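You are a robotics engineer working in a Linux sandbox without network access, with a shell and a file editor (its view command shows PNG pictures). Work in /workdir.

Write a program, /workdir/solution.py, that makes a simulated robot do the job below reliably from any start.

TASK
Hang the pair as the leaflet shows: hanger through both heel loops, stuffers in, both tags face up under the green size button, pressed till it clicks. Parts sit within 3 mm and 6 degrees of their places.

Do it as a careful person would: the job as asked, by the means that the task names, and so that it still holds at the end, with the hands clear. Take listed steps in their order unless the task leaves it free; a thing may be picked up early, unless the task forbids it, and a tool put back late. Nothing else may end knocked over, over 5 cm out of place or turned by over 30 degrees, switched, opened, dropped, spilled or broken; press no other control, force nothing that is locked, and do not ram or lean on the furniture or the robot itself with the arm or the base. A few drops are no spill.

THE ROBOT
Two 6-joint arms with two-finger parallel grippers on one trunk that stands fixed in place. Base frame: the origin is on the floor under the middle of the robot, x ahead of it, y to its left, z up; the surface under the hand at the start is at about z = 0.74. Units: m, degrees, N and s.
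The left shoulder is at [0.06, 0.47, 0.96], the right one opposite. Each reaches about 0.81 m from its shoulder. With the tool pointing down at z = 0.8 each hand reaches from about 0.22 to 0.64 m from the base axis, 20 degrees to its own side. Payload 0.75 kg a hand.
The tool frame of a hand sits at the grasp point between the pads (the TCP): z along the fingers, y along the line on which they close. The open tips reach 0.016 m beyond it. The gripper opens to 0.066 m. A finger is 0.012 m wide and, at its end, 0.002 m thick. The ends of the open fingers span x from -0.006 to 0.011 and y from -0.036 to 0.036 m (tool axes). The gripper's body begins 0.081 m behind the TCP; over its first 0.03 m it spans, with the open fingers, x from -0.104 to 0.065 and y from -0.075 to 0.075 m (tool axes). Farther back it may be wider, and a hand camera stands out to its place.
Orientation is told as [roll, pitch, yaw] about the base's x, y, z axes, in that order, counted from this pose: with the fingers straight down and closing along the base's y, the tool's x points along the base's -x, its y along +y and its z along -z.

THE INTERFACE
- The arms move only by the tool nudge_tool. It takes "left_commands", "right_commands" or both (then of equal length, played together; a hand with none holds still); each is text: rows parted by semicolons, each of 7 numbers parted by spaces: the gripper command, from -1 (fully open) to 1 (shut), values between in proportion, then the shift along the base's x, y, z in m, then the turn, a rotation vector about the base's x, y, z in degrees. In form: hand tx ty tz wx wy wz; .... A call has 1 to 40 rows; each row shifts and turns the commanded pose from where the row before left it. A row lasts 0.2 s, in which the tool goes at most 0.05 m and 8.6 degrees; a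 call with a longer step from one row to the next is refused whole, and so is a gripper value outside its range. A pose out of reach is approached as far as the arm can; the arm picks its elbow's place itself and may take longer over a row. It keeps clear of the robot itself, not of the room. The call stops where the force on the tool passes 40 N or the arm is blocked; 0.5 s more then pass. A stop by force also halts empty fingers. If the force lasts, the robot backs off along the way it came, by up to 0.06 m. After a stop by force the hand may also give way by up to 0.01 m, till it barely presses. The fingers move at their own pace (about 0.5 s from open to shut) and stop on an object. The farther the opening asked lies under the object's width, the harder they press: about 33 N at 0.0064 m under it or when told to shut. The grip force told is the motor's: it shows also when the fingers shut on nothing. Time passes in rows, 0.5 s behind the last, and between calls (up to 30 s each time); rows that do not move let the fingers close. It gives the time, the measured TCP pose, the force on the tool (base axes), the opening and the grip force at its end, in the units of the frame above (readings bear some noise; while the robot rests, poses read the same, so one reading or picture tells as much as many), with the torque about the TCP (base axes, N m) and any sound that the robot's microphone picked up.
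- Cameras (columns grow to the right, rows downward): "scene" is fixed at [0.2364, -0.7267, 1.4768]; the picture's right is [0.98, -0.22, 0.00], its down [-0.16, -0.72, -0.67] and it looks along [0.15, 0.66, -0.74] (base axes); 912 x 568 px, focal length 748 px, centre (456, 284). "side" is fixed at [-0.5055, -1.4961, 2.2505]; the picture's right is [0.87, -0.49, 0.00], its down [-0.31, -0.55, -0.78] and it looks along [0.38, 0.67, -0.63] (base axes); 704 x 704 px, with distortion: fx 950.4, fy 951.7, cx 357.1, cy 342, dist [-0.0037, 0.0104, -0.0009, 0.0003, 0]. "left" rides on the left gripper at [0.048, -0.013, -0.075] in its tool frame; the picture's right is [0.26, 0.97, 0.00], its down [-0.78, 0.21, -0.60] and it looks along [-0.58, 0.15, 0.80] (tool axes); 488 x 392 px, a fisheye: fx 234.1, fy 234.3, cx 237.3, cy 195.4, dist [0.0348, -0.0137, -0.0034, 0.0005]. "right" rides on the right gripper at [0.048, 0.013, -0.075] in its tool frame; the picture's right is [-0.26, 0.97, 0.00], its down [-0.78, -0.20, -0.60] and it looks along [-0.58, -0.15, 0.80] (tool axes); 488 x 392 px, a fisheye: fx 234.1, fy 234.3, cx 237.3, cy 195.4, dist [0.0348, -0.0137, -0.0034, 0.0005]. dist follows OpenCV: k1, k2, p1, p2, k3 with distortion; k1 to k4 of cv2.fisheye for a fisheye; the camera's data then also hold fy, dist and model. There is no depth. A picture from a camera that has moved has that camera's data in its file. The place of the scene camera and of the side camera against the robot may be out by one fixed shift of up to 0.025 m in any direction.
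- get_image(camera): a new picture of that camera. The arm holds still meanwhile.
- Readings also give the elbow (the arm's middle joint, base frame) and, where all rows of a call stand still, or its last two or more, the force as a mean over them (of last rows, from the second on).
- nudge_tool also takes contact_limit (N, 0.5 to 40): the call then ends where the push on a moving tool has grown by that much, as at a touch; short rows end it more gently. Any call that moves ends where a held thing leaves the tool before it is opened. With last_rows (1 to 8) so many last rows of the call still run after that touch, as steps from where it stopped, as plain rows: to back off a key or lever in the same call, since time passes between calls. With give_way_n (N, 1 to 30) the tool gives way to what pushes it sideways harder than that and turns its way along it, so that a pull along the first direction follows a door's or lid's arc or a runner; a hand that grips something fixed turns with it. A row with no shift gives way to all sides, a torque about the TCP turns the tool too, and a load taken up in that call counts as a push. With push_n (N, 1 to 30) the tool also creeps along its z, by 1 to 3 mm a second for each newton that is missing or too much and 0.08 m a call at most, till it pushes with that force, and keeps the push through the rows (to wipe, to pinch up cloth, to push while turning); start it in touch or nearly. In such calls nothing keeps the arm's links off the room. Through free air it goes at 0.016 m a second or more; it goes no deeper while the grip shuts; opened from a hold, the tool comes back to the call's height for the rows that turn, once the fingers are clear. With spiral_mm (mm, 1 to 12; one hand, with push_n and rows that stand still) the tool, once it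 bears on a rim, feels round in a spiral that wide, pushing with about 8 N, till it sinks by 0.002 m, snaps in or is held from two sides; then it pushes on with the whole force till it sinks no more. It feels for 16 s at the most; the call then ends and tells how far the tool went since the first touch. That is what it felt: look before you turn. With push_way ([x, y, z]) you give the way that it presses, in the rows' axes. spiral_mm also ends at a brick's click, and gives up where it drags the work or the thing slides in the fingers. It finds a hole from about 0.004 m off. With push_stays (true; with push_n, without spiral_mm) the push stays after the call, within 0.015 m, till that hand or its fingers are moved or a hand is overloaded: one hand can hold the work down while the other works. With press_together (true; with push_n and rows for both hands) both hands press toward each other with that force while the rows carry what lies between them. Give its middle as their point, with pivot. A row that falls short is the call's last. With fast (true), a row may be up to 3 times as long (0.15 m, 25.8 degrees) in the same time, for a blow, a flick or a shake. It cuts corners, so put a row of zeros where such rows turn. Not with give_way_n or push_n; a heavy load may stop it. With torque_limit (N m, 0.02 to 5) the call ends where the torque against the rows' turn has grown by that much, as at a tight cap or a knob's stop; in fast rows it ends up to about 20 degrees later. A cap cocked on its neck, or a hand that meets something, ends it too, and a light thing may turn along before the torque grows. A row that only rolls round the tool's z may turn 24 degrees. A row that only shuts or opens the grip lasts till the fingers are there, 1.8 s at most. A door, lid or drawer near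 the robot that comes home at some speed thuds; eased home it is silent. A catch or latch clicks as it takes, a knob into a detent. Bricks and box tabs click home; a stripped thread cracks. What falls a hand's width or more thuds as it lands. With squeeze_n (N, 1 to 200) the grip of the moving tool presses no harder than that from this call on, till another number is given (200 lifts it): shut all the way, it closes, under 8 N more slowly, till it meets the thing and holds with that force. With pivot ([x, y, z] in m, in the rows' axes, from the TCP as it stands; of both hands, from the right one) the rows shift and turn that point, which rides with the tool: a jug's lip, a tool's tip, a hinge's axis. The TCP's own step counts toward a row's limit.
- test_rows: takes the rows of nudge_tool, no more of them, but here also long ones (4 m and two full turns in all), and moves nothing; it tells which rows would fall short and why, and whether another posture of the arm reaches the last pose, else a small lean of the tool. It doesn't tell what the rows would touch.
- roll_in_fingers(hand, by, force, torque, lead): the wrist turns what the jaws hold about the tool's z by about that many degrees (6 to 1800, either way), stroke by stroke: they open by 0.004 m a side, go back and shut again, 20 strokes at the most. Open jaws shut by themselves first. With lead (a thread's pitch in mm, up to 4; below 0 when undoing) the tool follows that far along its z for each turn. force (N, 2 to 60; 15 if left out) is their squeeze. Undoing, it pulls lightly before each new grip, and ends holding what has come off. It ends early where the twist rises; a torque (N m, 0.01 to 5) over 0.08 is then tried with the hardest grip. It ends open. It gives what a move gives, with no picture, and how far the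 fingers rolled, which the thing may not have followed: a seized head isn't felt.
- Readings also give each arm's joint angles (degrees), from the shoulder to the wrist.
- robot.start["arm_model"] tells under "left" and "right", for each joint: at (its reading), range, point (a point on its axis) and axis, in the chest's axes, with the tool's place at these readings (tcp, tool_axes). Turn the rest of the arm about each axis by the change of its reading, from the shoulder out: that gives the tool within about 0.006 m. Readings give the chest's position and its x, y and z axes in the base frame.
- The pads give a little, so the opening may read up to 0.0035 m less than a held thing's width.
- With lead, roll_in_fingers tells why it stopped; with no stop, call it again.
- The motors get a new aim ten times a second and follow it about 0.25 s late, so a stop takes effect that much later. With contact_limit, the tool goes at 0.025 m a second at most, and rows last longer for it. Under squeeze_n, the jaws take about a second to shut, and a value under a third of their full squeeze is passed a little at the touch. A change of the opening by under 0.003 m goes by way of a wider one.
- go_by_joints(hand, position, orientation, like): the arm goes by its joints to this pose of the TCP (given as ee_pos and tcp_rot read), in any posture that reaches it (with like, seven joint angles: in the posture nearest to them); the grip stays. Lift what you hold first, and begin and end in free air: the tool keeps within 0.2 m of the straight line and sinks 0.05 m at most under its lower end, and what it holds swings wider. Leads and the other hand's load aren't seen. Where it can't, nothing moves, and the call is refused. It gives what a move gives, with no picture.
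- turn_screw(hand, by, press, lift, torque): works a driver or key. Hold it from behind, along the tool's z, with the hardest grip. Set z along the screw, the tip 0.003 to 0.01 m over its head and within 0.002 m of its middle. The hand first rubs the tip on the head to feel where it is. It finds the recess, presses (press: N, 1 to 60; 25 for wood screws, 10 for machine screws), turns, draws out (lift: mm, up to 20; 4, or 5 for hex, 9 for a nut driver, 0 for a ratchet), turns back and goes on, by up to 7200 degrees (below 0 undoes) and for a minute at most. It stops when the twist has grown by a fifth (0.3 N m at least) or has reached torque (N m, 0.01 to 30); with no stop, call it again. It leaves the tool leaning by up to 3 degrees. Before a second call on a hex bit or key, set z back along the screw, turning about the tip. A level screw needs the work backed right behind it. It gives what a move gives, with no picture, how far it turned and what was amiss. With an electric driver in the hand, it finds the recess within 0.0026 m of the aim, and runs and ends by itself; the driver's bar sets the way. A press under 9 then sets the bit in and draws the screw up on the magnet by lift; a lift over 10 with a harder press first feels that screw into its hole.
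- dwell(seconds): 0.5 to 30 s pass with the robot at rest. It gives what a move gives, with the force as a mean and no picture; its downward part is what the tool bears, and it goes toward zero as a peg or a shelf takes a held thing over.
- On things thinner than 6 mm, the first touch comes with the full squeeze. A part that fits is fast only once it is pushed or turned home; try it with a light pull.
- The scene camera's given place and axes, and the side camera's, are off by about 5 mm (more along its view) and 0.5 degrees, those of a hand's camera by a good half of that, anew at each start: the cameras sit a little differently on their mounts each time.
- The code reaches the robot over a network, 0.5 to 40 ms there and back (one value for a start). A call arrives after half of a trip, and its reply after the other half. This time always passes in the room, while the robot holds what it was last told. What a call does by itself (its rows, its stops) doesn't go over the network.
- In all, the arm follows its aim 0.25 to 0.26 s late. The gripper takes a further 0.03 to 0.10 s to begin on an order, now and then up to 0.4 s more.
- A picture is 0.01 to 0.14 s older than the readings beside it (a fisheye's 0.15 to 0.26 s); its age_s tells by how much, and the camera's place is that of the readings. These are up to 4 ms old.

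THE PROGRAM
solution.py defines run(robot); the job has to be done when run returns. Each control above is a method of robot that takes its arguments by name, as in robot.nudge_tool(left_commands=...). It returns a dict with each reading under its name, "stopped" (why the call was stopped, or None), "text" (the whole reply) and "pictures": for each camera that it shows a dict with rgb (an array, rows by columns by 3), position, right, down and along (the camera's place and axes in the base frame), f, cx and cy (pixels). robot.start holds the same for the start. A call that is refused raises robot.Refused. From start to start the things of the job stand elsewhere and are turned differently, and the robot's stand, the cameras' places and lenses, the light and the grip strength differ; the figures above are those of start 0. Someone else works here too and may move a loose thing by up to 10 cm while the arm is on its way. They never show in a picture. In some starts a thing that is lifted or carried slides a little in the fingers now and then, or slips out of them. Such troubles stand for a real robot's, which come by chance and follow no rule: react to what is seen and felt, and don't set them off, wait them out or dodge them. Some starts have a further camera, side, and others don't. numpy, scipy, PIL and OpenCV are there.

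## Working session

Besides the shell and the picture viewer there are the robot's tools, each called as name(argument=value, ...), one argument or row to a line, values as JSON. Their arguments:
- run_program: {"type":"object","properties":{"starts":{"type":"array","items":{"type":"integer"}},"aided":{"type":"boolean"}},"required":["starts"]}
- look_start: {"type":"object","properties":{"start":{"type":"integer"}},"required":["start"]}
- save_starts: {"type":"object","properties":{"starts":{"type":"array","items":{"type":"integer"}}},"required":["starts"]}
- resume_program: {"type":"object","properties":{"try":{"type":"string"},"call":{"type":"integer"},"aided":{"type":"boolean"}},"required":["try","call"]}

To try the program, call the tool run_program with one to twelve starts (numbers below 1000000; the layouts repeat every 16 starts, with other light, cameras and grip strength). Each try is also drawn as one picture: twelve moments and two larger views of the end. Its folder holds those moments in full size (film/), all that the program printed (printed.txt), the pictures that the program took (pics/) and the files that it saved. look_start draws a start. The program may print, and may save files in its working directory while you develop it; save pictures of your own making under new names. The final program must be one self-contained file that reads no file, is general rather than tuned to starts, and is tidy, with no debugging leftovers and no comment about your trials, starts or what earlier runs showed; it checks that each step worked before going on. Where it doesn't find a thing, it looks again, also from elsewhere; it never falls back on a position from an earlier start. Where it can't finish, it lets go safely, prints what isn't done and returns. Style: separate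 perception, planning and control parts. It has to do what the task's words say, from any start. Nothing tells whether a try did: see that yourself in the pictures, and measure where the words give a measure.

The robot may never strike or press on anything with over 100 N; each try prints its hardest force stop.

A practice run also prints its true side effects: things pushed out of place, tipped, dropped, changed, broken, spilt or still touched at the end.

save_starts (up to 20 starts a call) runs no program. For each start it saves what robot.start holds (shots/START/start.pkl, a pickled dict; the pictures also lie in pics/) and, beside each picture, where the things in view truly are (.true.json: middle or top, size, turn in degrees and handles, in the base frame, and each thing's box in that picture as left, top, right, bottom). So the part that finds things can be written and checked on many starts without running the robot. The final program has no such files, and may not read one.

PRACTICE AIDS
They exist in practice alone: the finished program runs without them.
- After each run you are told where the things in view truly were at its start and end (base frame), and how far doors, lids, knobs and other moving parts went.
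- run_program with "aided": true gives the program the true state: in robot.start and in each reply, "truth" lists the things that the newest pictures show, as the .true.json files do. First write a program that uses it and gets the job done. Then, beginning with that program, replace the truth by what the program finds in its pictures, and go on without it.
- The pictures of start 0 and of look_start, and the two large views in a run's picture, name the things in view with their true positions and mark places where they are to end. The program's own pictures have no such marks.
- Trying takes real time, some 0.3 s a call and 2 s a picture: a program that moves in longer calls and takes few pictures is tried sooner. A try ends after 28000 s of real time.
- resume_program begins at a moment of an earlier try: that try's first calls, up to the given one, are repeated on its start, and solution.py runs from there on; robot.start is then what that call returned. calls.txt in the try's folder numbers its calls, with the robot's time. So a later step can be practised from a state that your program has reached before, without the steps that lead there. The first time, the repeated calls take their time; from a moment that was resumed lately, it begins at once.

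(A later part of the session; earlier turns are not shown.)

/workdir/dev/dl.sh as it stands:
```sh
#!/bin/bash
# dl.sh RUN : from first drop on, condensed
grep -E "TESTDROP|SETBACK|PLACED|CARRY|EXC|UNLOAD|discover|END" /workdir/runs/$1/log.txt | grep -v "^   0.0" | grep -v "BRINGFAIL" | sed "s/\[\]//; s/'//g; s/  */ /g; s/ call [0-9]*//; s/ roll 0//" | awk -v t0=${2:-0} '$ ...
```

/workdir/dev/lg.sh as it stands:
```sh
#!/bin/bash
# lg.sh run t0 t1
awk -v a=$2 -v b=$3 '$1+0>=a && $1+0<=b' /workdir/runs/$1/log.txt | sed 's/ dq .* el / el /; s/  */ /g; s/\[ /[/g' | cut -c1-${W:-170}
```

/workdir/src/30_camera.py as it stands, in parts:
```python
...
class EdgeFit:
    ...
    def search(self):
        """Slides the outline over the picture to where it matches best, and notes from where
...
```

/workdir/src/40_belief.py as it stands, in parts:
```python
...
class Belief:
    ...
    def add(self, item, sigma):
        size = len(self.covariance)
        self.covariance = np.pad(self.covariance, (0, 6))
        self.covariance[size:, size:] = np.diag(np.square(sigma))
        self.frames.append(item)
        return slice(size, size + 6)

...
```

```bash
cd /workdir; N=75 W=140 dev/dl.sh 031_start45; grep -c TESTDROP runs/031_*/log.txt | tr '\n' ' '; grep -h "^ *[0-9.]* END" runs/031_*/log.txt | grep cpu
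```

```text
 22.1 CARRY hanger left final tip [-28. 0. 9.] lean 35c cost 4.3 from [419. 243. 762.] -19 to [426. -98. 810.] 0
 68.1 PLACED hanger 1.0 mm 0.0 0.3 deg [ 0.65 -0.63 -0.4 ]
 68.1 CARRY left shoe right final tip [56. 0. 48.] lean 30c roll -5 cost 9.7 from [ 567. -158. 740.] 110 to [447. -56. 740.] 0
 141.6 TEXT TESTDROP row 28 of 33 at [0.4963, -0.0217, 0.8976] [heard: thud]
 144.8 SETBACK left shoe : the left shoe has slipped
 144.8 UNLOAD left shoe
 150.0 discover left shoe [right, scene, side] True [442. -34. 742.] 1 tilt 0
 154.3 CARRY left shoe right final tip [56. 0. 48.] lean 25b roll -5 cost 4.8 from [442. -34. 742.] 1 to [445. -57. 740.] 0
 210.0 PLACED left shoe 0.2 mm 0.1 0.5 deg [ 0.44 -0.01 -0.59]
 210.0 CARRY hanger right final tip [-28. 0. 8.] lean 20c cost 1.5 from [ 435. -111. 810.] -1 to [ 427. -100. 810.] 0
 224.3 discover hanger [right, scene, side] True [ 487. -139. 738.] 120 tilt 2
 224.3 SETBACK hanger : the hands camera does not make out the hanger
 238.6 CARRY hanger right final tip [-28. 0. 7.] lean 5b cost 0.9 from [ 487. -139. 738.] 120 to [ 426. -100. 810.] 0
 311.0 SETBACK hanger : the hanger does not go home
 311.0 UNLOAD hanger
 339.6 CARRY hanger right final tip [-28. 0. 8.] lean 10b cost 1.9 from [ 535. -220. 740.] 180 to [ 426. -100. 810.] -0
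 417.6 SETBACK hanger : the hanger does not go home
 417.6 UNLOAD hanger
 441.3 discover hanger [right, scene, side] True [ 535. -227. 738.] -163 tilt 0
 444.9 CARRY hanger right final tip [-28. 0. 8.] lean 10b cost 2.2 from [ 535. -227. 738.] -163 to [ 427. -100. 810.] -0
 525.4 SETBACK hanger : the hanger does not go home
 525.4 UNLOAD hanger
 549.2 CARRY hanger right final tip [-28. 0. 7.] lean 0b cost 1.7 from [ 535. -215. 740.] 134 to [ 427. -100. 810.] -0
 642.1 SETBACK hanger : the hanger does not go home
 642.1 UNLOAD hanger
 669.2 CARRY hanger right final tip [-28. 0. 8.] lean 10b cost 3.0 from [ 535. -215. 739.] -180 to [ 427. -100. 810.] 0
 733.8 SETBACK hanger : the hanger does not go home
 733.8 UNLOAD hanger
 736.5 UNLOADFAIL a pose is out of the right arms reach
 737.2 UNLOAD hanger
 738.1 UNLOADFAIL a pose is out of the right arms reach
 738.8 UNLOAD hanger
 739.7 UNLOADFAIL a pose is out of the right arms reach
 740.5 UNLOAD hanger
 741.4 UNLOADFAIL a pose is out of the right arms reach
 742.1 CARRY hanger right final tip [-28. 0. 7.] lean 5b cost 0.5 from [ 425. -101. 824.] 0 to [ 427. -100. 810.] 0
 764.8 SETBACK hanger : the hanger has moved
 764.8 UNLOAD hanger
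 770.8 discover hanger [right, scene, side] True [ 424. -102. 819.] 2 tilt 9
 774.0 CARRY hanger right final tip [-28. 0. 7.] lean 5b cost 0.6 from [ 424. -102. 819.] 2 to [ 427. -100. 810.] -0
 824.5 SETBACK hanger : the hanger does not go home
 824.5 UNLOAD hanger
 828.4 discover hanger [right, scene, side] True [427. -99. 814.] 1 tilt 11
 832.9 CARRY hanger right final tip [-28. 0. 7.] lean 5c cost 0.7 from [427. -99. 814.] 1 to [ 427. -100. 810.] -0
 887.6 SETBACK hanger : the hanger does not go home
 887.6 UNLOAD hanger
 907.7 CARRY hanger right final tip [-28. 0. 8.] lean 10c cost 1.6 from [ 511. -180. 740.] -90 to [ 427. -100. 810.] -0
1004.9 discover hanger [right, scene, side] True [ 427. -100. 813.] -1 tilt 11
1004.9 PLACED hanger 3.9 mm 0.7 10.7 deg [-0.29 0.05 3.55]
1004.9 CARRY hanger right final tip [-28. 0. 8.] lean 10c cost 0.7 from [ 427. -100. 813.] -1 to [ 427. -100. 810.] -0
1090.9 SETBACK hanger : the hanger does not go home
1090.9 UNLOAD hanger
1097.1 CARRY hanger right final tip [-28. 0. 8.] lean 15b cost 0.9 from [430. -98. 815.] 1 to [ 427. -100. 810.] -0
1183.1 SETBACK hanger : the hanger does not go home
1183.1 UNLOAD hanger
1187.0 discover hanger [right, scene, side] True [ 427. -100. 813.] -3 tilt 8
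1191.1 CARRY left shoe right final tip [56. 0. 48.] lean 21b roll -5 cost 5.4 from [447. -36. 741.] 8 to [445. -57. 740.] -0
1267.7 PLACED left shoe 1.5 mm 0.3 0.9 deg [ 1.39 1.04 -0.82]
1267.7 CARRY right shoe right final tip [64. 0. 48.] lean 10b cost 0.7 from [ 310. -301. 740.] -3 to [ 445. -142. 740.] -0
1333.5 PLACED right shoe 1.0 mm 0.8 0.9 deg [ 0.31 -1.54 -0.69]
1333.5 CARRY stuffer right final tip [ 0. 0. 52.] lean 25c cost 2.2 from [ 381. -472. 740.] 92 to [493. -57. 764.] -179
1359.9 TEXT TESTDROP row 3 of 32 at [0.3859, -0.4664, 0.911] 
1363.8 SETBACK stuffer : the stuffer has slipped
1363.8 UNLOAD stuffer
1368.6 discover stuffer [right, scene, side] True [ 380. -471. 739.] 89 tilt 2
1371.6 CARRY stuffer right final tip [ 0. 0. 52.] lean 20b cost 2.3 from [ 380. -471. 739.] 90 to [493. -57. 764.] 1
1392.2 TEXT TESTDROP row 17 of 40 at [0.4275, -0.45, 0.9334] [heard: thud]
1395.9 SETBACK stuffer : the stuffer has slipped
1395.9 UNLOAD stuffer
1400.9 discover stuffer [right, scene, side] True [ 439. -448. 755.] 82 tilt 90
1404.3 CARRY stuffer right final tip [ 0. 0. 52.] lean 41b roll 8 cost 8.2 from [ 588. -326. 740.] 99 to [493. -57. 764.] 1
1484.2 PLACED stuffer 1.8 mm 0.1 1.2 deg [ 1.36 -0.46 0.29]
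1484.2 CARRY stuffer right aside tip [ 0. 0. 52.] lean 55c cost 7.0 from [ 439. -447. 755.] 82 to [ 460. -460. 740.] 45
1497.2 ENDS stuffer False
1523.6 PLACED stuffer 0.3 mm 0.2 0.2 deg [ 0.22 -0.11 -0.27]
runs/031_start40/log.txt:8 runs/031_start41/log.txt:8 runs/031_start42/log.txt:2 runs/031_start43/log.txt:4 runs/031_start44/log.txt:6 runs/031_start45/log.txt:6 runs/031_start46/log.txt:6 runs/031_start47/log.txt:8  795.6 END cpu 192 pics 180 calls 487
 949.0 END cpu 167 pics 199 calls 580
 514.7 END cpu 126 pics 109 calls 303
 579.4 END cpu 117 pics 142 calls 362
 776.0 END cpu 144 pics 195 calls 487
1781.1 END cpu 290 pics 409 calls 1306
 624.3 END cpu 119 pics 154 calls 391
 809.1 END cpu 309 pics 186 calls 501
```

```bash
cd /workdir && dev/lg.sh 031_start45 144 226 | grep -v " mv \|in hand\|steered" | cut -c1-190 | head -50;  dev/lg.sh 031_start45 728 738 | cut -c1-230 | head -20
```

```text
 144.8 shut 25 gap 0.0 15.1
 144.8 SETBACK left shoe : the left shoe has slipped
 144.8 UNLOAD left shoe
 145.8 shut 25 gap 0.0 15.1
 150.0 pic 20 call 74 right 0.1s stu:0.63/52/1
 150.0 pic 21 call 75 scene 0.3s res:0.31/190/0 jig:0.66/238/1 rig:0.58/260/0 han:-0.01/147/1!! kra:0.56/134/0 bar:0.61/121/0 stu:-0.17/12/0! stu:0.60/44/0 gre:0.46/34/0 
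 150.0 pic 22 call 76 side 0.4s res:0.42/206/1 jig:0.57/226/0 rig:0.46/163/0 han:-0.00/167/1!! kra:0.65/148/0 bar:0.65/132/0 stu:0.64/54/0 stu:0.47/47/0 gre:0.54/45/1 red
 150.0 discover left shoe ['right', 'scene', 'side'] True [442. -34. 742.] 1 tilt 0
 154.3 pic 23 call 79 scene 0.6s res:0.32/194/0 lef:0.61/260/0 jig:0.66/236/1 rig:0.60/260/0 han:-0.01/144/0!! kra:0.56/134/0 bar:0.61/122/0 stu:0.60/36/1 stu:0.56/44/0 g
 154.3 CARRY left shoe right final tip [56. 0. 48.] lean 25b roll -5 cost 4.8 from [442. -34. 742.] 1 to [445. -57. 740.] 0 call 79
 168.3 pic 24 call 82 right 0.4s han:0.28/59/12 res:0.16/101/10! jig:0.08/209/11!! bar:0.61/159/33! kra:0.32/15/19 *lef:0.58/260/7
 175.6 pic 25 call 87 right 0.5s han:0.29/54/3 jig:0.53/206/37! res:0.11/105/6!! bar:0.60/153/10 *lef:0.47/256/4
 175.6 pic 26 call 88 scene 0.3s res:0.31/192/0 lef:0.60/260/4 jig:0.66/207/1 rig:0.65/207/0 han:-0.05/52/0!! kra:0.56/134/0 bar:0.62/121/0 stu:-0.16/13/0! stu:0.57/44/0 
 184.7 pic 27 call 95 right 0.6s han:0.03/66/1!! jig:0.30/138/6 res:0.27/57/3 bar:0.62/115/1 *lef:0.37/226/2
 190.0 pic 28 call 100 right 0.5s han:0.03/66/4!! jig:0.35/139/8 res:0.33/55/2 bar:0.56/119/1 *lef:0.35/214/2
 191.8 shut 25 gap 53.9 22.8
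 191.8 pic 29 call 102 right 0.9s *lef:0.35/196/1 han:0.02/46/8!! jig:0.39/122/5 res:0.44/43/1 bar:0.57/68/1
 195.5 pic 30 call 105 right 0.5s *lef:0.36/193/1 han:0.08/36/15! jig:0.44/114/4 res:0.29/47/1 bar:0.52/77/1
 199.0 pic 31 call 108 right 0.6s *lef:0.36/187/2 han:0.10/39/15! jig:0.41/137/1 res:0.52/39/0 bar:0.51/35/0
 201.3 pic 32 call 110 right 0.8s *lef:0.35/192/2 han:0.03/140/3!! jig:0.37/136/1 res:0.48/33/0
 206.0 pic 33 call 114 right 0.8s *lef:0.38/192/0 han:0.00/90/5!! jig:0.33/134/1 res:0.52/34/0
 206.0 brought left shoe 1.8 mm 0.1 0.2 deg [-0.08 0.41 1.68] el 72
 210.0 pic 34 call 117 right 0.6s han:0.06/237/0!! jig:0.49/223/0 res:0.31/49/0 bar:0.63/135/0 *lef:0.57/260/1
 210.0 PLACED left shoe 0.2 mm 0.1 0.5 deg [0.44 -0.01 -0.59]
 210.0 pic 35 call 118 scene 0.5s res:0.32/192/0 lef:0.59/260/1 jig:0.66/235/1 rig:0.59/225/0 han:0.00/134/6!! kra:0.56/134/0 bar:0.61/121/0 stu:-0.17/11/0! stu:0.59/44/0
 210.0 CARRY hanger right final tip [-28. 0. 8.] lean 20c roll 0 cost 1.5 from [435. -111. 810.] -1 to [427. -100. 810.] 0 call 118
 221.7 pic 36 call 122 right 0.7s jig:0.63/252/1 lef:0.49/257/3 rig:0.59/260/1 stu:0.59/42/1 *han:0.02/260/6!!
 221.7 hanger [8.64 -10.84 69.58] -0.8
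 224.3 pic 37 call 124 right 0.6s jig:0.61/260/1 lef:0.49/200/4 rig:0.53/238/1 stu:0.55/29/0 *han:0.03/260/11!!
 224.3 hanger [8.63 -10.84 69.59] -0.8
 224.3 pic 38 call 125 right 0.1s jig:0.60/260/1 lef:0.51/216/2 rig:0.53/241/1 stu:0.54/28/0
 224.3 pic 39 call 126 scene 0.3s res:0.31/194/0 lef:0.62/260/0 jig:0.70/250/1 rig:0.55/201/0 kra:0.55/135/0 bar:0.61/121/0 stu:0.62/46/0 stu:-0.18/10/0! gre:0.47/34/0 re
 224.3 pic 40 call 127 side 0.4s res:0.42/205/1 lef:0.53/260/1 jig:0.67/223/0 rig:0.55/249/0 kra:0.65/149/0 bar:0.66/132/0 stu:0.63/54/0 stu:0.47/47/0 gre:0.54/45/1 red:0
 224.3 discover hanger ['right', 'scene', 'side'] True [487. -139. 738.] 120 tilt 2
 224.3 SETBACK hanger : the hand's camera does not make out the hanger
 729.0 mv r n1 5.6mm err [-1.8 -0.8 -5.1] [-0.3 0.4 0. ] el 26 F [-5.3, -3.6, -1.3]
 729.0 pic 153 call 502 right 0.2s *han:0.72/166/40! jig:0.51/260/0 res:0.45/56/0 rig:0.55/260/0 bar:0.49/61/0
 729.0 in hand [-3.4 0.28 -1.73] [-0.86 -20.3 2.05] gap 5.7
 730.1 shut 25 gap 5.7 25.5
 730.1 REFIND False
 730.1 steered [-2.25 -1.16 -4.91] [-0.5 0.75 0.12]
 730.1 BRINGFAIL the right hand does not get to its place
 732.7 shut 25 gap 5.7 26.0
 732.7 pic 154 call 505 right 0.2s *han:0.73/165/36! jig:0.52/260/0 res:0.42/59/0 rig:0.56/260/0 bar:0.48/66/0
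 732.7 in hand [-3.4 0.28 -1.73] [-0.86 -20.3 2.05] gap 5.7
 733.8 shut 25 gap 5.7 24.8
 733.8 REFIND False
 733.8 SETBACK hanger : the hanger does not go home
 733.8 UNLOAD hanger
 736.5 shut 25 gap 5.7 25.3
 736.5 UNLOADFAIL a pose is out of the right arm's reach
 737.2 UNLOAD hanger
```

```bash
cd /workdir && python - <<'E'
import re,glob,collections
for f in sorted(glob.glob('runs/028_*/log.txt')+glob.glob('runs/031_*/log.txt')+glob.glob('runs/024_*/log.txt')):
    if 'start45' in f: continue
    placed=set(); out=[]; cur=None
    for l in open(f):
        m=re.search(r'CARRY (\w{3})\w* .*(final|aside)',l)
        if m: cur=(m[1],m[2])
        if 'PLACED' in l and cur[1]=='final': placed.add(cur[0])
        m=re.search(r'pic (\d+) call \d+ (\w+)',l)
        if m:
            for n,s in re.findall(r' (\w{3}):(\S+)!!',l):
                if n in placed or n in('jig','res'): out.append('%s:%s:%s:%s'%(m[1],m[2][:2],n,s))
    print(f[5:16],len(out),' '.join(out[:9]))
E
```

```text
024_start16 1 15:ri:res:0.14/105/1
024_start17 0 
024_start18 5 109:ri:kra:0.06/61/1 121:ri:stu:-0.12/16/0 122:ri:stu:-0.11/21/0 123:ri:stu:-0.08/19/0 124:ri:stu:-0.09/19/0
024_start19 6 18:ri:res:0.10/77/1 35:ri:jig:0.15/184/5 36:ri:jig:0.17/197/4 37:ri:jig:0.14/186/5 38:ri:jig:0.17/197/2 39:ri:jig:0.17/197/7
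024_start20 6 46:ri:res:-0.14/17/0 48:ri:res:-0.11/17/0 51:ri:han:0.07/72/1 52:ri:jig:0.08/51/1 55:ri:jig:-0.14/18/0 56:ri:jig:-0.08/34/0
024_start21 3 20:ri:res:-0.05/38/1 22:ri:res:-0.04/38/1 23:ri:res:0.06/60/1
024_start22 1 95:le:stu:-0.13/16/0
024_start23 0 
028_start20 3 43:ri:jig:0.13/132/2 44:ri:jig:0.15/123/1 91:sc:res:0.02/115/0
028_start23 0 
028_start24 1 23:ri:jig:0.17/137/2
028_start25 0 
028_start26 0 
028_start27 2 98:ri:res:0.11/87/0 99:ri:res:0.09/84/0
028_start28 1 87:le:res:0.20/216/1
028_start29 1 104:le:stu:-0.03/25/0
031_start40 0 
031_start41 2 74:le:res:0.13/91/1 75:le:res:0.14/94/0
031_start42 0 
031_start43 0 
031_start44 1 44:ri:jig:0.15/131/3
031_start46 2 42:ri:res:0.04/40/0 43:ri:res:0.06/45/2
031_start47 1 174:ri:kra:0.08/76/0
```

```bash
cd /workdir && wc -l src/* && cat src/80_job.py
```

```text
   136 src/00_head.py
    89 src/10_arm.py
   131 src/20_mesh.py
   197 src/25_parts.py
   335 src/30_camera.py
   201 src/40_belief.py
   167 src/45_detect.py
   317 src/50_eyes.py
   618 src/60_plan.py
   187 src/70_control.py
   415 src/80_job.py
  2793 total
# ======================================================================================
# Control: the job
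# ======================================================================================

@dataclass
class Handling:
    """How a kind of part is handled; in newtons, millimetres and degrees."""
    squeeze: float
    spot: tuple             # the spot of the part whose place counts
    size: float             # turns count as they show this far from the spot
    drop: float = 0.0       # the height over its place at which it is let go
    slack: float = 1.0      # how much higher or lower will do
    tolerance: float = 1.0  # how exactly it is led in
    accuracy: float = 1.2   # how exactly it is held before it is let go
    limit: float = 2.4      # how exactly it has to lie then
    lean: float = 0.0       # how far it is tipped back on its way in, so that a toe does not drag


HANDLING = {HANGER: Handling(25, (0, 0, 0), 30, slack=2),
            BUTTON: Handling(25, (0, 0, 0), 20),
            STUFFER: Handling(12, (0, 0, 15), 30, drop=3.4, slack=1.5, tolerance=1.5, accuracy=0.9),
            **dict.fromkeys(SHOES, Handling(25, (40, 0, 55), 50, drop=1, tolerance=1.5, accuracy=1.1, limit=1.8, lean=3)),
            **dict.fromkeys(TAGS, Handling(12, (0, 0, 0), 25, drop=0.5, slack=5))}


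class Job:
    """Works through the leaflet, looking after every move."""

    MOST_TRIES, MOST_CORRECTIONS = 16, 3
    WIDER_LIMIT, ASKED_LIMIT, WIDEST_LIMIT = 2.5, 3, 7

    def __init__(self, robot):
        self.robot, self.scene = robot, Scene(robot.start)
        self.arms = {hand: Arm(robot, self.scene, hand) for hand in HANDS}
        self.fixed_cameras = [name for name in self.scene.cameras if name not in HANDS]
        self.steps = leaflet_steps()
        self.planner = Planner(self.scene, self.steps)
        self.grasp = self.origin = self.hand_origin = None

    # ---- looking ----

    def look(self, camera, *watched):
        picture = Picture(self.robot.get_image(camera=camera)["pictures"][camera])
        return self.scene.take_in(camera, picture, watched)

    def audit(self, camera, *watched, trusted=False):
        """Takes a picture.  A loose thing that seems gone from its place, or a watched one that shows
        badly and is not trusted, is checked with the fixed cameras, and looked for anew unless they
        show it there."""
        sightings = self.look(camera, *watched)
        doubted = [thing for thing, sighting in sightings.items() if self.planner.is_loose(thing)
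                   and (sighting.refuted or thing in watched and not (trusted or sighting.good or sighting.hidden))]
        others = [other for other in self.fixed_cameras if other != camera]
        for other in others:
            second = self.look(other) if doubted else {}
            doubted = [thing for thing in doubted if thing not in second or not second[thing].good]
        self.discover(doubted, others + [camera])
        return sightings

    def missing(self):
        return [thing for thing in self.scene.things if not thing.found and (thing.parent is None or thing.parent.found)]

    def discover(self, things, cameras):
        for thing in things:
            if self.scene.discover(thing, cameras) and thing.kind in SHOES:
                for camera in cameras:
                    self.weigh_side(camera, thing)

    def weigh_side(self, camera, shoe):
        if not any(step.thing for step in self.steps if step.kind in SHOES):
            self.scene.weigh_side(camera, shoe)

    def survey(self):
        """Finds the things on a rough map of the table, which aligns the cameras for a true one."""
        cameras = self.fixed_cameras + list(HANDS)
        for camera in cameras:
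            self.scene.take_in(camera, Picture(self.robot.start["pictures"][camera]))
        self.scene.map_table(cameras)
        self.discover(self.missing(), cameras)
        self.scene.table = TableMap()
        self.scene.map_table(cameras)
        for arm in self.arms.values():
            arm.hold_still()
        self.look_round()
        self.scene.map_table(self.fixed_cameras)

    def look_round(self):
        """Clears the fixed cameras' view and looks in their pictures for what is missing."""
        for arm in self.arms.values():
            self.park(arm)
        for camera in self.fixed_cameras:
            self.look(camera)
        self.discover(self.missing(), self.fixed_cameras)

    def look_over(self, spot):
        """Brings a hand's camera over a spot of the table, if one gets there, and looks for what is
        missing.  Returns that camera or None."""
        for hand in HANDS if spot[1] > 0 else HANDS[::-1]:
            arm = self.arms[hand]
            pose = lookout_pose(arm.tool, spot)
            if pose is not None and spot[0] > DECK_EDGE and free_path(self.scene, arm.tool, pose) is not None:
                self.give_way_to(arm)
                arm.travel(pose)
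                self.audit(hand)
                self.discover(self.missing(), [hand])
                self.scene.map_table([hand])
                return hand
        return None

    def search(self, thing):
        """Looks for a thing from ever more places, first where it was last seen."""
        last = thing.middle[:2]
        spots = [np.array([x, y]) for x in (0.3, 0.55) for y in (0.0, -0.3, 0.3, -0.55, 0.55)]
        thing.sought = True
        self.look_round()
        for spot in [last] + sorted(spots, key=lambda spot: np.linalg.norm(spot - last)):
            if not thing.found:
                self.look_over(spot)

    def find_missing(self, step):
        """Seeks what a step needs, and once whatever else is missing, as it may be in the way."""
        for thing in self.missing():
            needed = any(part.kind in (JIG, step.kind) for part in [thing] + self.scene.riders(thing))
            if not thing.found and (needed or not thing.sought):
                self.search(thing)

    # ---- moving ----

    def is_parked(self, arm):
        return arm.distance_to(parking_pose(arm.tool)) < 0.04

    def park(self, arm):
        if not self.is_parked(arm):
            arm.travel(parking_pose(arm.tool))

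    def give_way_to(self, arm):
        for other in self.arms.values():
            if other is not arm:
                self.park(other)

    def steer(self, arm, aim, tolerance, check, focus=ON_FINGERTIPS):
        """Moves and looks in turns until the tool is at the pose that aim() gives."""
        for patience in (1, 1.15, 1.3, 1.6, 2, 2.5):
            is_free = arm.reach(aim(), 0.8 * patience * tolerance, focus)
            check()
            if arm.distance_to(aim(), focus) < patience * tolerance:
                return
            if not is_free:
                break
        raise Setback("the %s hand does not get to its place" % arm.hand)

    # ---- picking ----

    def pick(self, arm, thing, grasp):
        kind, planned = thing.kind, {other: other.pose for other in self.scene.things if other.found}
        seen = []

        def aim(height):
            return lambda: raised(thing.pose @ grasp.pose, height)

        def check():
            seen.append(self.audit(arm.hand, thing, trusted=any(seen))[thing].good)
            for other, pose in planned.items():
                distance, turn, tilt = Goal(None, pose).miss(other)
                if not other.found or distance > 0.02 or max(turn, tilt) > 15 * DEG:
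                    raise Surprise("the %s has moved" % other.name)

        above = apply(thing.pose, kind.hull)[:, 2].max() - apply(thing.pose @ grasp.pose, FINGERTIP)[2]
        arm.grip = 1 - 2 * grasp.opening / FULL_GAP
        arm.travel(aim(above + 0.04)())
        thing.loosen(0.2 * thing.leeway() * (thing.parent is None))
        check()
        if not any(seen):
            arm.reach(aim(above + 0.02)(), 3 * MM)
            check()
        if not any(seen):
            self.find_fallen(arm, thing, thing.jolted())
            raise Setback("the hand's camera does not make out the %s" % thing.name)
        if kind in SHOES:
            self.weigh_side(arm.hand, thing)
            if thing.kind is not kind:
                raise Surprise("this is the other shoe")
        elif thing.may_be_reversed and (kind is BUTTON or kind is STUFFER and thing.has_toppled):
            if self.scene.weigh_ends(arm.hand, thing):
                raise Surprise("the %s lies the other way round" % thing.name)
        self.steer(arm, aim(min(above, 0.022) + 8 * MM), 1.8 * MM, check)
        self.steer(arm, aim(0), 1.2 * MM, check)
        if grasp.on_surface:
            arm.push_down(6)
        arm.shut(HANDLING[kind].squeeze)
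        arm.held_gap = arm.tool.gap
        if abs(arm.tool.gap - grasp.width + 1.5 * MM) > 2.6 * MM + 0.08 * grasp.width:
            arm.open_to(grasp.opening)
            raise Setback("the grip on the %s is amiss" % thing.name)
        self.grasp, self.origin, self.hand_origin = grasp, Goal(thing.parent, thing.local), arm.tool.pose
        thing.attach(arm.tool)
        thing.loosen(0.1 * thing.leeway())
        self.check_load(arm, thing)

    def check_load(self, arm, thing):
        """Measures how the part now sits in the fingers."""
        thing.loosen(0.003 * thing.leeway())
        if not arm.has_lost_its_load():
            sighting = self.look(arm.hand, thing)[thing]
            if sighting.good:
                return
            arm.shut(HANDLING[thing.kind].squeeze)
        if arm.has_lost_its_load() or not self.scene.refind_load(arm.tool, sighting.fit.merit) and sighting.refuted:
            raise Slip("the %s has slipped" % thing.name)

    # ---- placing ----

    def aim_on_the_way(self, thing, goal, shift):
        """Where the tool must be for a held part to be at a shift of a goal's approach."""
        return goal.off(shift) @ frame((0, 0, 0), rot_y(-HANDLING[thing.kind].lean * DEG)) @ inverse(thing.local)

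    def bring(self, arm, thing, goal, check):
        """Leads a held part in by its approach and down to its place."""
        handling = HANDLING[thing.kind]
        focus = Focus(apply(thing.local, np.array(handling.spot) * MM), handling.size * MM)
        tolerance, accuracy = np.array((handling.tolerance, handling.accuracy) if goal.base else (2, 2)) * MM
        leg = goal.leg_of(thing)
        if leg is None:
            arm.rise(0.025)
            check()
            arm.travel(self.aim_on_the_way(thing, goal, goal.approach[0]))
            check()
            slide, turn, tilt = Goal(arm.tool, inverse(self.grasp.pose)).miss(thing)
            if (slide > 4 * MM or max(turn, tilt) > 5 * DEG) and np.isinf(self.planner.placing_cost(thing, goal.track())).any():
                raise Slip("the %s sits too crooked in the fingers" % thing.name)
        for shift in goal.approach[leg or 1:]:
            self.steer(arm, lambda: self.aim_on_the_way(thing, goal, shift), tolerance, check, focus)
        arm.reach(goal.off(handling.drop * MM * UP) @ inverse(thing.local), 0.7 * accuracy, focus, tries=4, learn=False)
        check()

    def back_out(self, arm, thing, goal):
        """Leads a part that is on its way in back along that way."""
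        for shift in goal.approach[goal.leg_of(thing) or 0:0:-1]:
            arm.reach(shifted(arm.tool.pose, (goal.off(shift) - thing.pose)[:3, 3]), 2 * MM, tries=3)

    def put(self, arm, thing, goal):
        """Brings a part to its place, anew until it sits well."""
        handling, hanger = HANDLING[thing.kind], self.scene.one(HANGER)
        presses = thing.kind is BUTTON and goal.base

        def check():
            if goal.base and thing is not hanger:
                self.scene.jostle(hanger if thing.kind in SHOES else goal.base)
            self.check_load(arm, thing)

        for allowed in ((handling.accuracy if goal.base else 3) + np.array([0, 0.2, 0.5, 0.8, 1.2])) * MM:
            try:
                self.bring(arm, thing, goal, check)
                offset = goal.offset(thing) - handling.drop * MM * UP
                if presses:
                    self.press(arm, thing, offset)
                elif np.linalg.norm(offset[:2]) < allowed and abs(offset[2]) < allowed + handling.slack * MM:
                    return
            except Slip:
                raise
            except Setback:
                arm.shut(handling.squeeze)
                check()
            if presses and self.scene.latched:
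                return self.square_up(arm, hanger)
        raise Setback("the %s does not go home" % thing.name)

    def press(self, arm, thing, offset):
        """Presses the button, if it sits on the stud, ever harder until it has clicked."""
        for force in range(8, 33, 6) if offset[2] < 10 * MM or self.scene.latched else ():
            arm.push_down(force)
            if self.scene.latched:
                break
        arm.push_down(0)
        self.check_load(arm, thing)

    def square_up(self, arm, hanger):
        """Turns the hanger, by the button on its stud, to the middle of its play on the pins."""
        for _ in range(6):
            self.scene.jostle(hanger)
            self.look(arm.hand, hanger)
            turn = yaw_of(inverse(self.scene.one(JIG).pose) @ hanger.pose)
            if abs(turn) < DEG:
                break
            arm.reach(hanger.pose @ flat(0, 0, 0, -turn) @ inverse(hanger.pose) @ arm.tool.pose, 0, tries=1, learn=False)

    def let_go(self, arm, thing, goal, opening):
        arm.open_to(opening)
        thing.settle(goal.base, goal.local)
        arm.rise(apply(thing.pose, thing.kind.hull)[:, 2].max() - apply(arm.tool.pose, FINGERTIP)[2] + 0.02)
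        sighting = self.look(arm.hand, thing)[thing]
        if not sighting.good and not sighting.hidden:
            self.find_fallen(arm, thing, thing.jolted())

    def carry_out(self, carry, step):
        arm, thing, goal = self.arms[carry.tool.hand], carry.thing, carry.goal
        self.give_way_to(arm)
        self.pick(arm, thing, carry.grasp)
        step.thing = None
        if thing.kind is BUTTON:
            self.scene.latched = False
        self.put(arm, thing, goal)
        self.let_go(arm, thing, goal, carry.grasp.opening)

    # ---- setbacks ----

    def find_fallen(self, arm, thing, leads):
        """Looks for a part that has not stayed where it was, first at these leads."""
        self.scene.lose(thing)
        thing.leads += leads
        cameras = [arm.hand] + self.fixed_cameras
        for camera in cameras:
            self.look(camera)
        self.discover([thing], cameras)

    def give_up_load(self, arm, thing, places):
        """Opens a hand that holds its part badly or not at all, and looks where that has gone."""
        leads = [(place.base, place.local) for place in places if np.linalg.norm(place.offset(thing)[:2]) < 0.04]
        arm.open_to(min(FULL_GAP, arm.tool.gap + 0.012))
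        self.scene.lose(thing)
        arm.rise(0.05)
        arm.open_to(0.05)
        self.find_fallen(arm, thing, leads)

    def unload(self, arm, thing, step):
        """Sets down what a hand still holds: where it is, if that is its place or where it came
        from; else on a free place; else with the hand back where it took hold."""
        arm.shut(HANDLING[thing.kind].squeeze)
        places = [step.goal(self.scene)] * (thing.kind is step.kind) + [self.origin]
        if arm.has_lost_its_load():
            return self.give_up_load(arm, thing, places)
        fast = thing.kind is BUTTON and self.scene.latched
        goal = next((place for place in places if fast or place.miss(thing)[0] < 5 * MM), None)
        if goal is None:
            self.back_out(arm, thing, places[0])
            goal = self.planner.resting_place(thing)
            if goal is None:
                arm.rise(0.025)
                arm.travel(raised(self.hand_origin, 0.04))
                arm.reach(raised(self.hand_origin, 3 * MM), 2 * MM, tries=2, learn=False)
                return self.give_up_load(arm, thing, places)
            self.bring(arm, thing, goal, lambda: self.look(arm.hand, thing))
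        self.let_go(arm, thing, goal, min(FULL_GAP, arm.tool.gap + 0.012))

    def recover(self, step):
        """Gets the hands empty and clear."""
        for arm in self.arms.values():
            for _ in range(4):
                try:
                    load = self.scene.load_of(arm.tool)
                    if load:
                        self.unload(arm, load, step)
                    if not self.is_parked(arm):
                        arm.rise(0.04)
                    break
                except Setback:
                    arm.hold_still()

    # ---- the steps ----

    def is_done(self, step):
        """The limit widens once a step has been corrected or later ones are under way."""
        if step.corrections == self.MOST_CORRECTIONS:
            return step.is_within(self.scene, self.WIDEST_LIMIT)
        if step.corrections or any(later.tries for later in self.steps[self.steps.index(step) + 1:]):
            return step.is_within(self.scene, self.WIDER_LIMIT)
        return step.is_within(self.scene, HANDLING[step.kind].limit)

    def advance(self, step):
        """Makes one carry toward a step."""
        self.audit("scene")
        self.find_missing(step)
        self.planner.take_stock()
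        things = [thing for thing in self.planner.candidates(step) if thing.found]
        if self.is_done(step):
            return
        carry = self.planner.next_carry(step, things) if things and self.scene.one(JIG).found else None
        if carry is None:
            step.tries += self.MOST_TRIES // 4
            for thing in things:
                self.look_over(thing.middle[:2])
                self.look_over(step.goal(self.scene).pose[:2, 3])
            raise Setback("no hand can bring the %s" % step.kind.name)
        try:
            self.carry_out(carry, step)
        except Setback as setback:
            self.planner.failures += [] if isinstance(setback, Surprise) else [carry]
            raise

    def work(self):
        """Always turns to the first step that is not done, until none is left or one will not go."""
        while True:
            self.planner.take_stock()
            step = next((step for step in self.steps if not self.is_done(step)), None)
            if step is None or step.tries >= self.MOST_TRIES:
                return
            is_correction = step.is_within(self.scene, self.WIDEST_LIMIT)
            try:
                self.advance(step)
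            except Setback:
                self.recover(step)
            step.tries, step.corrections = step.tries + 1, step.corrections + is_correction

    def do(self):
        for stage in (self.survey, self.work, self.look_round):
            try:
                stage()
            except Setback:
                self.recover(self.steps[0])
        undone = [step.kind.name for step in self.steps if not step.is_within(self.scene, self.ASKED_LIMIT)]
        print("Not done: " + ", ".join(undone) if undone else "The pair is hung.")


def run(robot):
    Job(robot).do()
```

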